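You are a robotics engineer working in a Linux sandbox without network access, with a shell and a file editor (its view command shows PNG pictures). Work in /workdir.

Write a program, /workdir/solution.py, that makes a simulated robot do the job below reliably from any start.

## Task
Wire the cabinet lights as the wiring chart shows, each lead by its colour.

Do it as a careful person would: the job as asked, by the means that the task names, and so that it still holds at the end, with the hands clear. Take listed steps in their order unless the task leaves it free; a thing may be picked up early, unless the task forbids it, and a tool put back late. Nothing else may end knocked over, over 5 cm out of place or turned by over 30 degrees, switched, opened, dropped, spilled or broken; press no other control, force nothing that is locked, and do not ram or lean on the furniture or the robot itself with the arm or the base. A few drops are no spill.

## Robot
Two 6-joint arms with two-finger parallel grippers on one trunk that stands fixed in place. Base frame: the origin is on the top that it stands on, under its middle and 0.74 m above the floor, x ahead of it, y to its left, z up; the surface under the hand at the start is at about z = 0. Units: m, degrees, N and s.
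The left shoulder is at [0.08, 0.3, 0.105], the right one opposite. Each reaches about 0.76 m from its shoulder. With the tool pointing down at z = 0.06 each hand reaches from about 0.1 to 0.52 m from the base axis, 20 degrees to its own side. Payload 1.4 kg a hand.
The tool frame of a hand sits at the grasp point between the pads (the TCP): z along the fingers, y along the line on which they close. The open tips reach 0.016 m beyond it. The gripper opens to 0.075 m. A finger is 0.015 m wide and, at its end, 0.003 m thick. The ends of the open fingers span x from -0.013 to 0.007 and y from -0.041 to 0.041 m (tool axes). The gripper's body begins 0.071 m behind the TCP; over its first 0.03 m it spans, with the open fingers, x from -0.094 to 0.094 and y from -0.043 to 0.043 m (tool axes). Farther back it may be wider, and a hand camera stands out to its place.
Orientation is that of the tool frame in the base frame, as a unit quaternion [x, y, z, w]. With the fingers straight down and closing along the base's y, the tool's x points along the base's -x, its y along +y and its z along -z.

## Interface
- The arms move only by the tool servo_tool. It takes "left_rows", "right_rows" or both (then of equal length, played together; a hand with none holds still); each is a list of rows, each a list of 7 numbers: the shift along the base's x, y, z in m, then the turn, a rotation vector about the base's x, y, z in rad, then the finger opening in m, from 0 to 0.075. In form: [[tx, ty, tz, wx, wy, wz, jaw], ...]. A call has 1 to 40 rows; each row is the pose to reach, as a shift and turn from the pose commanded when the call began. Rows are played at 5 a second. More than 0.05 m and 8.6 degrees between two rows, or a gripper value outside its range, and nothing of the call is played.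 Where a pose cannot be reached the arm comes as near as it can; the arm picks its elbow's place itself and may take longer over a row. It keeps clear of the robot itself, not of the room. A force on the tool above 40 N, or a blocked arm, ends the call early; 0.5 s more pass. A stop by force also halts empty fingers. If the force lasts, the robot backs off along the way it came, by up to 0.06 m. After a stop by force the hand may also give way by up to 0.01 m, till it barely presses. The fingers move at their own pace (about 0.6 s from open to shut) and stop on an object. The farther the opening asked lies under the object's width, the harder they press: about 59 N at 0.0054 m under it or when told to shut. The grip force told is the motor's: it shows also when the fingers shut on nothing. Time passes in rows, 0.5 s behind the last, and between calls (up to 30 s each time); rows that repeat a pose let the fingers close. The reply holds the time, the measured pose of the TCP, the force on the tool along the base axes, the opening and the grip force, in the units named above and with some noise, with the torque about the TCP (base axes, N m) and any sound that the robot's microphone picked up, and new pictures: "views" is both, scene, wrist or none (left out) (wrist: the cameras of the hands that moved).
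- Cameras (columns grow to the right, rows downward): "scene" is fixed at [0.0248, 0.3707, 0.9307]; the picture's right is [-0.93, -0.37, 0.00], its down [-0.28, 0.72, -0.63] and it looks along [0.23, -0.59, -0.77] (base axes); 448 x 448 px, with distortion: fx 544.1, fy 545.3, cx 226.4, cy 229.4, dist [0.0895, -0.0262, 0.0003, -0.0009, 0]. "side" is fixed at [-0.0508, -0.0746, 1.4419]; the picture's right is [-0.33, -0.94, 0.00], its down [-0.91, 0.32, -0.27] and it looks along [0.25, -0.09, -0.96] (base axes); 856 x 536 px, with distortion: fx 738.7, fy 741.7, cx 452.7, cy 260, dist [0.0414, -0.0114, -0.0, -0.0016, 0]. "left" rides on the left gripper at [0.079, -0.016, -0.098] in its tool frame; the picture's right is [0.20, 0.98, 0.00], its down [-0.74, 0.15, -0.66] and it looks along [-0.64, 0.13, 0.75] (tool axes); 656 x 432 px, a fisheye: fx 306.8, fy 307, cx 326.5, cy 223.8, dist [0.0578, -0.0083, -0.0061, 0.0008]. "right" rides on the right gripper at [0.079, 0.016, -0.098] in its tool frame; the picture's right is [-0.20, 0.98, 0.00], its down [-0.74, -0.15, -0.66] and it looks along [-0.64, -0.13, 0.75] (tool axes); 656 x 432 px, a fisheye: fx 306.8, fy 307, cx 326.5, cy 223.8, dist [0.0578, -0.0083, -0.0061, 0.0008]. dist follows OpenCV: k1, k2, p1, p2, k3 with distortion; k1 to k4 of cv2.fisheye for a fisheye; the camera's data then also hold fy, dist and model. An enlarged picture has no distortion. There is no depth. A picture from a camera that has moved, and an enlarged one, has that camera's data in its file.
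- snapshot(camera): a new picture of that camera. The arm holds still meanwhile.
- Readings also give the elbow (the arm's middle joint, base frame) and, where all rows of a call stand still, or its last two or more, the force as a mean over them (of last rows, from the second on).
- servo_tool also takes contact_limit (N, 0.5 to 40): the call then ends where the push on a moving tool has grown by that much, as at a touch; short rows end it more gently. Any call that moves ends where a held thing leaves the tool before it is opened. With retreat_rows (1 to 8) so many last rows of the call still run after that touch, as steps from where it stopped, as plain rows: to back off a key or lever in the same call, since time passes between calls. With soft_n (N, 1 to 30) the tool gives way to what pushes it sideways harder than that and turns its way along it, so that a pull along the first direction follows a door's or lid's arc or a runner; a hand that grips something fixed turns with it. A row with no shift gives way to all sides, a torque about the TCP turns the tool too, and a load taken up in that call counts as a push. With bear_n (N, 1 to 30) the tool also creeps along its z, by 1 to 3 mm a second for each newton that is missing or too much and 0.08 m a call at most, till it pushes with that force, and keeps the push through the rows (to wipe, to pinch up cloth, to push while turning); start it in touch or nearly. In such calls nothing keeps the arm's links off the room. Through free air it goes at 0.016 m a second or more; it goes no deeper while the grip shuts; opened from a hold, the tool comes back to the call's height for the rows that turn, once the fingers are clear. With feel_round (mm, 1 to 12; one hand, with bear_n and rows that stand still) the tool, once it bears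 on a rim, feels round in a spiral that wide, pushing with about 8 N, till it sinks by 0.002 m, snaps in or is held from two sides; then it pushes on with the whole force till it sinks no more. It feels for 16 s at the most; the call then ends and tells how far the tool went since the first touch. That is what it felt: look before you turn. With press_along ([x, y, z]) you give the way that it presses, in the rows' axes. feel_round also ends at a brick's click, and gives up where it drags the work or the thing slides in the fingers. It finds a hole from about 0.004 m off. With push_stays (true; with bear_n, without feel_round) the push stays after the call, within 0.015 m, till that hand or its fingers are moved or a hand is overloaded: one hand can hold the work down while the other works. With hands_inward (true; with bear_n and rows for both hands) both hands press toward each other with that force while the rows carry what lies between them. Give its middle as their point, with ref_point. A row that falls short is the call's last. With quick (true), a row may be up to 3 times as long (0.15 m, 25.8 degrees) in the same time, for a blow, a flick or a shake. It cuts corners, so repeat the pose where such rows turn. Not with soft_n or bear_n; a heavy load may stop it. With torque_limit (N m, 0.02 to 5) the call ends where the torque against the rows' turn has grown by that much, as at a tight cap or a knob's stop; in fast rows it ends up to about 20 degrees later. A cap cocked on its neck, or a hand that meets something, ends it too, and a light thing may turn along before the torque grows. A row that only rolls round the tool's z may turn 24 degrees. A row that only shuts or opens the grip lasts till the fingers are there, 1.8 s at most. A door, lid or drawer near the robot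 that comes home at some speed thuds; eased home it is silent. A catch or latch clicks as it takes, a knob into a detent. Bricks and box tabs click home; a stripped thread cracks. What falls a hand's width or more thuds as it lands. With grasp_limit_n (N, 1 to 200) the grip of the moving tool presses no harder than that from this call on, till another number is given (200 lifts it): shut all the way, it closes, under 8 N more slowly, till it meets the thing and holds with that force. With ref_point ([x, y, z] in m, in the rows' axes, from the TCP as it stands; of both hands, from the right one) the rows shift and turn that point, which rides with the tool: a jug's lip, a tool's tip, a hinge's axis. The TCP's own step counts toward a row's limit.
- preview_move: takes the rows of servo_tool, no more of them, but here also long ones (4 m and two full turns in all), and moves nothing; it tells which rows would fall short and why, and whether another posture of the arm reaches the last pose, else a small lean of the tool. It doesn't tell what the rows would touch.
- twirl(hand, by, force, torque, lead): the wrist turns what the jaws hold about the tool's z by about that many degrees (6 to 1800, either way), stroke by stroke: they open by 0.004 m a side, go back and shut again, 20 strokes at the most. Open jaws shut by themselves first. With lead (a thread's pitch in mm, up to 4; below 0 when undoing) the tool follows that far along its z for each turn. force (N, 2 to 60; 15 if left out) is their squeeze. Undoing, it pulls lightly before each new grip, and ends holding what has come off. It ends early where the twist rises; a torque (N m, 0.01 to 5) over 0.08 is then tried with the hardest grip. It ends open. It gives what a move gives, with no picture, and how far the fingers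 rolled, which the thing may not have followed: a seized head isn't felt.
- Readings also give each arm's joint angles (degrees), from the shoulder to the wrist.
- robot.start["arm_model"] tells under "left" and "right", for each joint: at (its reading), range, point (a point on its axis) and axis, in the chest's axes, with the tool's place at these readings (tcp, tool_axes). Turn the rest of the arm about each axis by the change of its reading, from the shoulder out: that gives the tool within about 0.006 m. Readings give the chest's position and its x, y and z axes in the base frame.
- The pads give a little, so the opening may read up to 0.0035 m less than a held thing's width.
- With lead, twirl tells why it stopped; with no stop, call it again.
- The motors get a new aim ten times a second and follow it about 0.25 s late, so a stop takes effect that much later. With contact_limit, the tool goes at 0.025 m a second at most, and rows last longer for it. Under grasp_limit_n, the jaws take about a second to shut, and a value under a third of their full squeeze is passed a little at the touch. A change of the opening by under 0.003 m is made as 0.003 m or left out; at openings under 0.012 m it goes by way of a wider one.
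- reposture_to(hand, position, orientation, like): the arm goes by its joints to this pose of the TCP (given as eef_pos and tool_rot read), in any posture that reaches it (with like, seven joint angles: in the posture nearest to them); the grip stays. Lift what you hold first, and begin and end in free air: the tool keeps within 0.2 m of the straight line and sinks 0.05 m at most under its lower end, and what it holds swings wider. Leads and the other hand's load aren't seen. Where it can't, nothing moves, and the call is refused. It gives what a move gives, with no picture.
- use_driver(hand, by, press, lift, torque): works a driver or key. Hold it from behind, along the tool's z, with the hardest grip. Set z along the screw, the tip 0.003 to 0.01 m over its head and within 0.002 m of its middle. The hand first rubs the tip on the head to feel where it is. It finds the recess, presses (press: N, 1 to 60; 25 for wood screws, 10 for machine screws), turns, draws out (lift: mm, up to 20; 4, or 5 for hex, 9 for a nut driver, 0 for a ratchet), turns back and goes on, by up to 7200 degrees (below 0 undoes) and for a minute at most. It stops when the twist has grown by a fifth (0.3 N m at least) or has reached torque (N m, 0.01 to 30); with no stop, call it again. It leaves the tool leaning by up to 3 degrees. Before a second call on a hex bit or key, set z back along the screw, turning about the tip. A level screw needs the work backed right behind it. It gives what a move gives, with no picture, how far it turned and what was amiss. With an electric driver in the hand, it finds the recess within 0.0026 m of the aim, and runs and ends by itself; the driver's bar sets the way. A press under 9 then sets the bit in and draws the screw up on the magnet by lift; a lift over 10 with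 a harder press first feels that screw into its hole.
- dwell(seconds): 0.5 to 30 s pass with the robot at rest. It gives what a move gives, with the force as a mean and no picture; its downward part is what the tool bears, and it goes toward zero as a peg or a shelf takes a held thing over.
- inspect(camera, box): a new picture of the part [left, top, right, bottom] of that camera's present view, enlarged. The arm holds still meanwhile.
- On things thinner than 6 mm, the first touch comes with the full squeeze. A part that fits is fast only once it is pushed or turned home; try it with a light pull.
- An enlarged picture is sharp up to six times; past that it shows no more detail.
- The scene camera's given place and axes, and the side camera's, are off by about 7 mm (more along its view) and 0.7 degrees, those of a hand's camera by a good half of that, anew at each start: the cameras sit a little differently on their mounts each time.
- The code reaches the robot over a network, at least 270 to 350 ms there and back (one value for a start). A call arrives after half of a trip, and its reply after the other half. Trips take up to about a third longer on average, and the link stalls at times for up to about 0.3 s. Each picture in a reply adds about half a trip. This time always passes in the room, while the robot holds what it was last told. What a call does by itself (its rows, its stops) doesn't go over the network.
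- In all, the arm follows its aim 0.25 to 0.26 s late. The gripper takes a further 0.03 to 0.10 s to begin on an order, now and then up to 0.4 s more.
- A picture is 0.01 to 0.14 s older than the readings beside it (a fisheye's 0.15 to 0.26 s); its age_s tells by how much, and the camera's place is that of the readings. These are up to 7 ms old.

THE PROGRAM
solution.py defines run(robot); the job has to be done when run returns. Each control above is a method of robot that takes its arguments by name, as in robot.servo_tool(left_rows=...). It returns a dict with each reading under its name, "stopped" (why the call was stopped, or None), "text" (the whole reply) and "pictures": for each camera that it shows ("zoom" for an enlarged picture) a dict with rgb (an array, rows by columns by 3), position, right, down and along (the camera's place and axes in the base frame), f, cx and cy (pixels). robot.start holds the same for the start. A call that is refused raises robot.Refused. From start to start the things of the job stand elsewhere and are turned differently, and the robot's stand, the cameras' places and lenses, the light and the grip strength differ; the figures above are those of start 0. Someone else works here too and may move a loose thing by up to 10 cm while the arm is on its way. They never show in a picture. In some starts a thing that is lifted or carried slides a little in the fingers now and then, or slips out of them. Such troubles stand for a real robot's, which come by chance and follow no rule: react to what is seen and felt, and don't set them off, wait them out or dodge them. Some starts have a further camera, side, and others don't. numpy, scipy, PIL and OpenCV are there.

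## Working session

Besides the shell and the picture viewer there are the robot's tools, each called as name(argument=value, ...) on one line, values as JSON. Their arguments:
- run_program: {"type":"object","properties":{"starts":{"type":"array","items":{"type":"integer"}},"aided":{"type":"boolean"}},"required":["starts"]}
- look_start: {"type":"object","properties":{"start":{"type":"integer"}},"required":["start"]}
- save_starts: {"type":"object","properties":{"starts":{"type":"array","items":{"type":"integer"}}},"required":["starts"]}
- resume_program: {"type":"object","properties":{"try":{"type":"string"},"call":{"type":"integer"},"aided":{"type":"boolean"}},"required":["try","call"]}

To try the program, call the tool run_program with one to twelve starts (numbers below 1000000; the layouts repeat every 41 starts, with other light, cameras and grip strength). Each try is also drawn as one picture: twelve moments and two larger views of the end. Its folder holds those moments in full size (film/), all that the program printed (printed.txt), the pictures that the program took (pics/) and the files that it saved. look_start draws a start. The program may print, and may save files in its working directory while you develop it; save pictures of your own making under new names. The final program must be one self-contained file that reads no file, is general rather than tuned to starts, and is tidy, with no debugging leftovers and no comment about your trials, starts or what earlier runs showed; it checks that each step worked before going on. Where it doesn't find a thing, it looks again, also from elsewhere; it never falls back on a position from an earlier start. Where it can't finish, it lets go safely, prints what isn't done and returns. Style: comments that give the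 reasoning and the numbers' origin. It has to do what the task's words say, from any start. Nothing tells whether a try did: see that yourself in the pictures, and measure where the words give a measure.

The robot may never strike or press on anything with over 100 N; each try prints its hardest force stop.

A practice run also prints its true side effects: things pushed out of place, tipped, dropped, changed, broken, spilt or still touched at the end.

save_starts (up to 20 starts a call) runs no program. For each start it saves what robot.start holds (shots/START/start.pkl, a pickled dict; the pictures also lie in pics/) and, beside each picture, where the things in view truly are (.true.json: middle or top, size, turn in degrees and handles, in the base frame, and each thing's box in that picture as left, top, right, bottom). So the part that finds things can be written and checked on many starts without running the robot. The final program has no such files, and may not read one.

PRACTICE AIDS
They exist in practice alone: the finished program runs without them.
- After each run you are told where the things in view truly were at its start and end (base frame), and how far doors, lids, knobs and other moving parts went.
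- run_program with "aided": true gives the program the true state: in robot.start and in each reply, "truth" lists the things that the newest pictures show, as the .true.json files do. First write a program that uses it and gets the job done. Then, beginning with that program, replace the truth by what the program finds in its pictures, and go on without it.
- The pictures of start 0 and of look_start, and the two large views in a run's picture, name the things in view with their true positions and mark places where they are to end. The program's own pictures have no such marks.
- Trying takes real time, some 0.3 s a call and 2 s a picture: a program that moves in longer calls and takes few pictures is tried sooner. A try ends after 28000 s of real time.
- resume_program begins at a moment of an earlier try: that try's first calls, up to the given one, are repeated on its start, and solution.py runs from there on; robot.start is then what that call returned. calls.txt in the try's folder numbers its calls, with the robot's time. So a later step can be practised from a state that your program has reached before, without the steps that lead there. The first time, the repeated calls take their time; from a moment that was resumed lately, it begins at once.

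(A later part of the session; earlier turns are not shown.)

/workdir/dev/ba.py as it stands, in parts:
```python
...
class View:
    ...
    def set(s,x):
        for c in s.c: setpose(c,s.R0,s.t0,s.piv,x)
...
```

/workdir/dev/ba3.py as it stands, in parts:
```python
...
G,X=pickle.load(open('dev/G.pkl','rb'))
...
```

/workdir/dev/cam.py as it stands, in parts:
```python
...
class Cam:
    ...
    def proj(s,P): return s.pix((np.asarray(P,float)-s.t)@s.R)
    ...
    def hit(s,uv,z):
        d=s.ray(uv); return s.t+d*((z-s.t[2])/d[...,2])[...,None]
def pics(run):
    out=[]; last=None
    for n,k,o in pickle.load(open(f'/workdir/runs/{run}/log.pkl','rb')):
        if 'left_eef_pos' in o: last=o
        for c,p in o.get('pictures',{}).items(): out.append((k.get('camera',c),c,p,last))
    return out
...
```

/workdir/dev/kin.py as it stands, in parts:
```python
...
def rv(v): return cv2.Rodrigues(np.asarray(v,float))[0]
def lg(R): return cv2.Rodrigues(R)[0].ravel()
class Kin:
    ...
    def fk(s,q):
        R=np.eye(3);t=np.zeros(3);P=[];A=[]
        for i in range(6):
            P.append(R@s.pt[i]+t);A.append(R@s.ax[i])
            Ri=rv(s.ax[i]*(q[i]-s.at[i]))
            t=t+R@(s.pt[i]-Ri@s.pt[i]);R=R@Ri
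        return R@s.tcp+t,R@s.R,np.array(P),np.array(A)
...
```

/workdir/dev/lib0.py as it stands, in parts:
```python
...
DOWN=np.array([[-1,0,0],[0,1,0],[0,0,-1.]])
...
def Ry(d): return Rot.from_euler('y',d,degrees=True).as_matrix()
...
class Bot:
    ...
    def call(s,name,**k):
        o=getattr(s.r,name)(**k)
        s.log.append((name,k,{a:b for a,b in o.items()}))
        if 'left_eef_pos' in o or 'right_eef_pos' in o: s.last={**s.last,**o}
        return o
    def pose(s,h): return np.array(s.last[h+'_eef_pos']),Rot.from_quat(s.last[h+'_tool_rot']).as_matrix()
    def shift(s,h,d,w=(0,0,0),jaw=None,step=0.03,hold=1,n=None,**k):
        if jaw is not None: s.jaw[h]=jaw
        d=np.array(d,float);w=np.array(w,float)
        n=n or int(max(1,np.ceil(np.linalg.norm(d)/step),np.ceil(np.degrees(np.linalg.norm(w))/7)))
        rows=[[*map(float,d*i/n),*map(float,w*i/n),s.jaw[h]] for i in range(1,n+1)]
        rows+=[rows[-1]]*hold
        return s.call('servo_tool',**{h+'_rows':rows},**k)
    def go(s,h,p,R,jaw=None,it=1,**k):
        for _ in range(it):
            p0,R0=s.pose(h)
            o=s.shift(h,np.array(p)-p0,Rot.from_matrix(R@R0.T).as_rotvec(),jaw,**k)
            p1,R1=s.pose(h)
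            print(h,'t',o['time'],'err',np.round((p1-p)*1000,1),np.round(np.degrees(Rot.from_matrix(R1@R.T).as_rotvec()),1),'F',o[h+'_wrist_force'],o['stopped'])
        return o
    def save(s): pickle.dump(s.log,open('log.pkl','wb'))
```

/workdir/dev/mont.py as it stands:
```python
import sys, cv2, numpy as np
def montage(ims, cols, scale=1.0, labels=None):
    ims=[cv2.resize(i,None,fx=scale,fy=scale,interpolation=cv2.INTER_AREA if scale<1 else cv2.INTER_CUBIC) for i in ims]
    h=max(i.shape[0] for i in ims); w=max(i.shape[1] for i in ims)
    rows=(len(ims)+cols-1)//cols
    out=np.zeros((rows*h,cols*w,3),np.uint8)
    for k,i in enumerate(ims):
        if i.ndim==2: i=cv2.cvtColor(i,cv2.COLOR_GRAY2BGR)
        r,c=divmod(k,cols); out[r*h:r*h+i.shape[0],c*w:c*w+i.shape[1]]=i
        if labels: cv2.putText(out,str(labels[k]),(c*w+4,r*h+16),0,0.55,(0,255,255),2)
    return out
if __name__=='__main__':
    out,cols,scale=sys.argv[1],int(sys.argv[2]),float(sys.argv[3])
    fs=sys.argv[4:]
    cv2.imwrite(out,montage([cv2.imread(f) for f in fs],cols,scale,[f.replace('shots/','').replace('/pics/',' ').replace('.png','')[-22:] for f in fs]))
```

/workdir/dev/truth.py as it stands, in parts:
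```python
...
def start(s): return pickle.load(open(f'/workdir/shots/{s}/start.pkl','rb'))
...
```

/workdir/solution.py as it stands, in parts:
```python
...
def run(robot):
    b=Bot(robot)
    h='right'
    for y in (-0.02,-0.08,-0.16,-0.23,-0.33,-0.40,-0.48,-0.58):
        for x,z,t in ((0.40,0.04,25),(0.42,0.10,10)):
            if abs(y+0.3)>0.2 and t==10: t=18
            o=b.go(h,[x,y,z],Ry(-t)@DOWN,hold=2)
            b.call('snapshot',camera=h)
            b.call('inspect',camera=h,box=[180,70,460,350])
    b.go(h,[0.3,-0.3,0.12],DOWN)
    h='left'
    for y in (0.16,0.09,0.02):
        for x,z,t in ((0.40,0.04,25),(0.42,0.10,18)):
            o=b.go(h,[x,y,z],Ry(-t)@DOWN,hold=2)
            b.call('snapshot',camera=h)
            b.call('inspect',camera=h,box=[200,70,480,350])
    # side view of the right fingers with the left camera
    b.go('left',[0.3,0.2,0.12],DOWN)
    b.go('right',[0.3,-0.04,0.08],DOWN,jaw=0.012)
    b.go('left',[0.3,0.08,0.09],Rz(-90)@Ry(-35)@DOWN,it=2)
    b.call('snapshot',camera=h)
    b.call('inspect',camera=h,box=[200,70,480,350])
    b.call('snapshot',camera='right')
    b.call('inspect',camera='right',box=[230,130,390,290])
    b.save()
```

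```bash
cd /workdir; sed -i "s/^for r in(3,2,2,1.5).*/&/" dev/ba3.py; cat > dev/t3.py <<'E'
from ba import *
from kin import *; from truth import *
P=pics('005_start0'); G,X=pickle.load(open('dev/G2.pkl','rb')); V=[]
for i in range(0,44,2):
    v=View(P[i][0],[P[i][2],P[i+1][2]],P[i][3],(0.439,-0.2725,np.radians(0.25))); v.x=X[i//2]; v.set(v.x); V.append(v)
for h in('right','left'):
  K=Kin(start(0),h); W=[v for v in V if v.h==h]
  for mode in (0,1,2):
    def pred(v,z):
        q=np.radians(np.array(v.o[h+'_joint angles'])[[0,1,3,4,5,6]]); p,R,Pj,A=K.fk(q)
        m=[(Pj[1]+Pj[2])/2,(Pj[2]+Pj[3])/2,(Pj[5]+p)/2]; ms=[1.3,1.0,1.2]
        tau=np.array([sum(A[j]@np.cross(m[k]-Pj[j],[0,0,-9.8*ms[k]]) for k in range(3) if k>=min(j-1,2)) for j in range(6)])
        F=np.r_[v.o[h+'_wrist_force'],v.o[h+'_wrist_torque']]; tf=np.r_[np.cross(A,p-Pj).T,A.T].T@F
        dq=z[3:9]+(mode>0)*z[15:21]*tau+(mode>1)*z[21:27]*tf
        p1,R1,_,_=K.fk(q+dq); Q=R1@R.T
        # read camera in base
        Qr=rv([0,0,np.radians(0.25)]); t0=Qr@v.t0+[0.439,-0.2725,0]; R0=Qr@v.R0
        Rc=Q@R0@rv(z[9:12]); tc=p1+Q@(t0-p)+R1@z[12:15]
        Qm=rv([0,0,np.radians(0.25)+z[2]]); tm=Qm@v.c[0].t+[0.439+z[0],-0.2725+z[1],0]; Rm=Qm@v.c[0].R
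        l=Rm.T@(p1-tm)
        return np.r_[np.degrees(lg(Rm@Rc.T)),1000*((tm+Rm@l)-(tc+Rc@l))]
    sig=np.r_[.01,.01,.03,[.03]*6,[.007]*3,[.004]*3,[.01]*6,[.01]*6]
    r=least_squares(lambda z:np.concatenate([pred(v,z)/np.r_[.15,.15,.15,.4,.4,.4] for v in W]+[z/sig]),np.zeros(27),x_scale=sig)
    E=np.array([pred(v,r.x) for v in W]); z=r.x
    print(h,mode,'rms',E.std(0).round(2),'rail',(z[:2]*1000).round(1),np.degrees(z[2]).round(1),'dq',np.degrees(z[3:9]).round(1),'cam',np.degrees(z[9:12]).round(1),(z[12:15]*1000).round(1),'k',np.degrees(z[15:]).round(2))
  print(E.round(1))
v=V[8]; c=v.c[1]
print(c.hit([277,100],0.006), c.hit([265,0],0.006))
E
python3 dev/t3.py
```

```text
right 0 rms [0.05 0.39 0.16 0.29 0.49 0.44] rail [ 2.1 -1. ] 0.2 dq [ 0.   0.3 -0.3  0.2 -2.2  1.5] cam [-0.3  0.1  0.1] [-2.3  3.4 -2.4] k [0. 0. 0. 0. 0. 0. 0. 0. 0. 0. 0. 0.]
right 1 rms [0.09 0.24 0.14 0.41 0.5  0.45] rail [ 3.  -0.2] 0.1 dq [-0.1 -0.2 -0.4  0.4 -2.2  1.5] cam [-0.3  0.2  0.1] [-2.2  4.5  1.3] k [ 0.    0.04 -0.11  1.33  0.74 -0.01  0.    0.    0.    0.    0.    0.  ]
right 2 rms [0.1  0.24 0.13 0.36 0.51 0.4 ] rail [ 4.9 -0.6] 0.2 dq [ 0.  -0.4 -0.6  0.4 -2.1  1.5] cam [-0.3  0.2  0.1] [-4.2  3.8  1.4] k [ 0.    0.08 -0.04  1.1   0.67 -0.01  0.03 -0.2   0.04 -0.06 -0.15  0.42]
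[[-0.   0.2  0.1 -0.4 -0.4 -0.1]
 [-0.1  0.1  0.1  0.4  0.6 -0.3]
 [ 0.1 -0.1  0.3 -0.7  0.2 -0.5]
 [-0.1  0.   0.1  0.3  0.6  0. ]
 [ 0.  -0.1  0.1  0.2 -0.9 -0.1]
 [-0.1  0.1  0.1 -0.1  0.  -0. ]
 [ 0.1  0.   0.1  0.3 -0.  -0.4]
 [-0.2  0.   0.  -0.1  0.4 -0.4]
 [-0.1 -0.1  0.   0.6  0.5  0.1]
 [ 0.1 -0.6 -0.1 -0.4 -0.8 -0.4]
 [-0.1  0.2 -0.1  0.4  0.6  0.2]
 [ 0.1 -0.2 -0.1 -0.4 -0.6  0. ]
 [ 0.   0.3 -0.2  0.3  0.2  0.4]
 [ 0.2 -0.2 -0.1 -0.3 -0.6  0.7]
 [ 0.1  0.5 -0.2 -0.3  0.5  1. ]
 [ 0.1 -0.2 -0.1  0.2 -0.2  0. ]]
left 0 rms [0.16 0.09 0.09 0.38 0.56 0.31] rail [-2.7 -6.3] 1.0 dq [-1.   0.2  0.   2.5 -1.2 -1.9] cam [-0.2 -0.1 -0. ] [ 2.8  3.4 -1.3] k [0. 0. 0. 0. 0. 0. 0. 0. 0. 0. 0. 0.]
left 1 rms [0.16 0.08 0.09 0.3  0.51 0.25] rail [-3.5 -5.4] 1.2 dq [-0.9 -1.1  0.6  2.3 -0.9 -1.6] cam [ 0.1 -0.1 -0. ] [3.5 3.3 0.1] k [ 0.    0.09 -0.02  0.37 -0.25 -0.    0.    0.    0.    0.    0.    0.  ]
left 2 rms [0.16 0.08 0.1  0.29 0.52 0.2 ] rail [-2.6 -6.1] 1.0 dq [-0.9 -0.9  0.4  2.3 -1.  -1.7] cam [ 0.  -0.1 -0. ] [2.3 3.2 0.2] k [ 0.    0.09 -0.01  0.3  -0.2   0.    0.12  0.03 -0.05  0.05 -0.17  0.01]
[[-0.2  0.1 -0.2  0.1  0.3 -0.4]
 [-0.2 -0.1 -0.  -0.2  0.1  0.1]
 [-0.1  0.1  0.1  0.4  0.9  0.2]
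 [ 0.1  0.  -0.  -0.5 -0.2  0.1]
 [ 0.2  0.1  0.1  0.2 -0.6  0.2]
 [ 0.2 -0.1  0.1  0.1 -0.5 -0.2]]
[-0.07676215 -0.04610761  0.006     ] [-0.0950453  -0.04223412  0.006     ]
```

```bash
cd /workdir; cat > dev/e3.py <<'E'
def run(robot):
    b=Bot(robot)
    h='right'
    b.go(h,[0.27,-0.2,0.06],Ry(-20)@DOWN)
    for w in (0.075,0.04,0.012):
        b.shift(h,[0,0,0],jaw=w,hold=3); print(b.last['right_grip_width'])
        b.call('inspect',camera=h,box=[220,140,420,240])
    b.call('snapshot',camera=h)
    if robot.start['left_eef_pos'][2]<0.121:
        b.go(h,[0.40,-0.1,0.05],Ry(-22)@DOWN,hold=0)
        p0,R0=b.pose(h); c=np.zeros(3)
        def rep(tag):
            p,R=b.pose(h); print(tag,b.last['time'],'cmd',np.round(c*1000,1),'got',np.round((p-p0)*1000,1),np.round(np.degrees(Rot.from_matrix(R@R0.T).as_rotvec()),1),b.last[h+'_wrist_force'])
        for i in range(4): b.call('dwell',seconds=0.7); rep('dwell')
        for ax in range(3):
            for d in (1,1,1,-1,-1,-1,-1,-1,2):
                e=np.zeros(3); e[ax]=d/1000; c+=e; b.shift(h,e,hold=0); rep('step')
            b.call('dwell',seconds=2); rep('dwell')
    b.save()
E
cat dev/lib0.py dev/e3.py > solution.py
```

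```text
(no output)
```

run_program(starts=[0])

```text
start 0: the program ran to its end; ended at 58 s after 43 calls; force stops 0; side effects: none; picture: runs/006_start0/film.png
truly, at the start (base frame, m): grey lead middle [0.257, -0.252, 0.003]; grey plug middle [0.336, -0.165, 0.006], turned -64.0 degrees; grey plug middle [0.363, -0.258, 0.006], turned -67.0 degrees; black lead middle [0.191, -0.036, 0.002]; black plug middle [0.253, 0.057, 0.006], turned -60.0 degrees; black plug middle [0.303, -0.029, 0.006], turned -60.0 degrees; white lead middle [0.162, -0.555, 0.002]; white plug middle [0.218, -0.458, 0.006], turned -56.0 degrees; white plug middle [0.273, -0.54, 0.006], turned -56.0 degrees; red lead middle [0.248, -0.353, 0.003]; red plug middle [0.35, -0.324, 0.006], turned -104.0 degrees; red plug middle [0.342, -0.425, 0.006], turned -106.0 degrees; wiring chart middle [0.649, -0.273, 0.133], turned -91.0 degrees; pine offcut middle [0.66, 0.18, 0.01], turned -92.0 degrees
truly, at the end (base frame, m): grey lead middle [0.257, -0.252, 0.003]; grey plug middle [0.336, -0.165, 0.006], turned -64.0 degrees; grey plug middle [0.363, -0.258, 0.006], turned -67.0 degrees; black lead middle [0.191, -0.036, 0.002]; black plug middle [0.253, 0.057, 0.006], turned -60.0 degrees; black plug middle [0.303, -0.029, 0.006], turned -60.0 degrees; white lead middle [0.162, -0.555, 0.002]; white plug middle [0.218, -0.458, 0.006], turned -56.0 degrees; white plug middle [0.273, -0.54, 0.006], turned -56.0 degrees; red lead middle [0.248, -0.353, 0.003]; red plug middle [0.35, -0.324, 0.006], turned -104.0 degrees; red plug middle [0.342, -0.425, 0.006], turned -106.0 degrees; wiring chart middle [0.649, -0.273, 0.133], turned -91.0 degrees; pine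 offcut middle [0.66, 0.18, 0.01], turned -92.0 degrees
] got [0.5 0.2 0.1] [-0.1 -0.1 -0.1] [-1.6, -1.3, -0.5]
step 19.6 cmd [1. 0. 0.] got [ 1.8 -0.3  0.3] [-0.   0.  -0.4] [-2.4, -2.1, -0.6]
step 20.7 cmd [2. 0. 0.] got [ 1.9 -0.3  0.3] [-0.   0.  -0.4] [-3.0, -1.8, 0.4]
step 21.8 cmd [3. 0. 0.] got [ 3.4 -0.6  0.3] [-0.  -0.1 -0.4] [-4.1, -2.1, -0.5]
step 23.0 cmd [2. 0. 0.] got [ 3.3 -0.4  0.5] [-0.  -0.1 -0.4] [-1.3, -0.4, 0.6]
step 24.1 cmd [1. 0. 0.] got [ 2.2 -0.3 -0.1] [-0.   0.  -0.4] [2.2, 2.1, 0.6]
step 25.1 cmd [0. 0. 0.] got [ 0.7 -0.9 -1.4] [-0.3  0.2 -0.3] [2.0, 1.6, 0.9]
step 26.2 cmd [-1.  0.  0.] got [-0.4 -1.  -2.4] [-0.3  0.4 -0.3] [3.1, 2.0, -0.1]
step 27.3 cmd [-2.  0.  0.] got [-1.9 -1.3 -2.8] [-0.3  0.5 -0.2] [3.5, 2.1, 1.0]
step 28.5 cmd [0. 0. 0.] got [-1.6 -1.6 -3. ] [-0.3  0.5 -0.2] [-1.9, -0.7, -1.9]
dwell 31.5 cmd [0. 0. 0.] got [-1.1 -1.7 -2.6] [-0.3  0.5 -0.3] [-1.9, -1.6, -0.5]
step 32.7 cmd [0. 1. 0.] got [-0.7 -0.5 -1.8] [-0.2  0.2 -0. ] [-1.7, -1.8, -1.4]
step 33.7 cmd [0. 2. 0.] got [-0.9  0.3 -1.6] [-0.2  0.2 -0. ] [-1.6, -1.5, -1.5]
step 34.8 cmd [0. 3. 0.] got [ 0.6  1.5 -0.5] [-0.1  0.  -0.1] [-2.3, -3.1, -0.8]
step 36.0 cmd [0. 2. 0.] got [ 0.8  1.8 -0.2] [-0.1 -0.1 -0.1] [-3.6, -2.2, -0.1]
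step 37.1 cmd [0. 1. 0.] got [ 1.1  1.  -0.1] [-0.1 -0.1 -0.2] [1.4, 0.8, 1.2]
step 38.2 cmd [0. 0. 0.] got [ 1.1  0.  -0.6] [-0.   0.  -0.4] [1.7, 0.4, 0.3]
step 39.3 cmd [ 0. -1.  0.] got [ 0.  -1.1 -1.4] [-0.3  0.2 -0.4] [3.3, 2.8, -0.1]
step 40.5 cmd [ 0. -2.  0.] got [ 0.1 -1.9 -1.5] [-0.2  0.2 -0.5] [1.9, 2.0, -0.6]
step 41.5 cmd [0. 0. 0.] got [ 0.2 -0.9 -1.2] [-0.3  0.2 -0.4] [-1.3, -0.3, -2.3]
dwell 44.6 cmd [0. 0. 0.] got [ 0.5 -0.7 -0.9] [-0.1  0.1 -0.5] [-1.6, -0.1, -1.9]
step 45.7 cmd [0. 0. 1.] got [ 0.6 -0.8 -0.7] [-0.1  0.1 -0.5] [-0.6, -0.8, -2.1]
step 46.8 cmd [0. 0. 2.] got [ 0.8 -0.7  0. ] [-0.1  0.1 -0.5] [-0.8, -1.1, -1.9]
step 47.9 cmd [0. 0. 3.] got [ 0.5 -1.   0.4] [-0.2  0.2 -0.5] [-0.7, -0.8, -2.1]
step 49.0 cmd [0. 0. 2.] got [ 0.  -0.5  0.4] [-0.3  0.2 -0.4] [0.8, 0.2, -1.6]
step 50.1 cmd [0. 0. 1.] got [ 0.  -0.6  0.3] [-0.3  0.2 -0.4] [2.6, 0.9, 0.3]
step 51.2 cmd [0. 0. 0.] got [ 0.1 -0.9  0. ] [-0.3  0.4 -0.4] [0.8, 1.3, 0.9]
step 52.4 cmd [ 0.  0. -1.] got [-0.7 -1.6 -1.1] [-0.4  0.5 -0.4] [0.3, 1.6, 0.2]
step 53.5 cmd [ 0.  0. -2.] got [-1.1 -2.4 -2.1] [-0.5  0.5 -0.6] [0.7, 0.7, 1.6]
step 54.6 cmd [0. 0. 0.] got [-1.2 -2.6 -2.4] [-0.5  0.6 -0.4] [-2.4, -1.8, -0.2]
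dwell 57.5 cmd [0. 0. 0.] got [-1.3 -2.1 -2.1] [-0.5  0.6 -0.4] [-0.4, -0.6, -1.2]
```

```bash
cd /workdir; head -12 runs/006_start0/printed.txt; cat > dev/t4.py <<'E'
from cam import *
from scipy.spatial.transform import Rotation as Rot
P=pics('006_start0'); ims=[]
for n,c,p,o in P[:3]:
    c=Cam(p); R=Rot.from_quat(o['right_tool_rot']).as_matrix(); t=np.array(o['right_eef_pos']); w=o['right_grip_width']/2
    uv=c.proj(t+R@[0.007,-w,0.016]); uv2=c.proj(t+R@[0.007,w,0.016]); print(uv,uv2,c.f,c.rgb.shape)
    for u in (uv,uv2):
        x,y=int(u[0])-18,int(u[1]); im=cv2.getRectSubPix(c.rgb[...,::-1].copy(),(100,130),(x,y+45)); ims.append(cv2.resize(im,None,fx=3,fy=3,interpolation=cv2.INTER_CUBIC))
cv2.imwrite('dev/m.png',np.hstack(ims))
E
python3 dev/t4.py
```

```text
right t 2.2 err [-3.5  0.3 -0.9] [-0.   0.9  0.7] F [2.8, 0.7, 0.8] None
0.075
0.04
0.012
right t 12.0 err [2.7 2.  2.2] [ 0.6 -0.8  0.4] F [-2.5, -2.3, -0.6] None
dwell 13.8 cmd [0. 0. 0.] got [0.3 0.  0. ] [-0.1 -0.1 -0.1] [-3.2, -2.8, 0.1]
dwell 15.3 cmd [0. 0. 0.] got [0.4 0.1 0. ] [-0.1 -0.1 -0.1] [-2.9, -2.4, -1.3]
dwell 16.9 cmd [0. 0. 0.] got [0.4 0.1 0.1] [-0.1 -0.1 -0.1] [-3.2, -1.9, -0.3]
dwell 18.5 cmd [0. 0. 0.] got [0.5 0.2 0.1] [-0.1 -0.1 -0.1] [-1.6, -1.3, -0.5]
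step 19.6 cmd [1. 0. 0.] got [ 1.8 -0.3  0.3] [-0.   0.  -0.4] [-2.4, -2.1, -0.6]
step 20.7 cmd [2. 0. 0.] got [ 1.9 -0.3  0.3] [-0.   0.  -0.4] [-3.0, -1.8, 0.4]
step 21.8 cmd [3. 0. 0.] got [ 3.4 -0.6  0.3] [-0.  -0.1 -0.4] [-4.1, -2.1, -0.5]
[ 90.48628578 351.04359115] [611.38773114 258.82070408] [955.3 955.3] (656, 656, 3)
[204.1059146  330.16814352] [482.08660432 281.3463654 ] [955.3 955.3] (656, 656, 3)
[298.29608652 313.40562315] [381.53122367 298.79300485] [955.3 955.3] (656, 656, 3)
```

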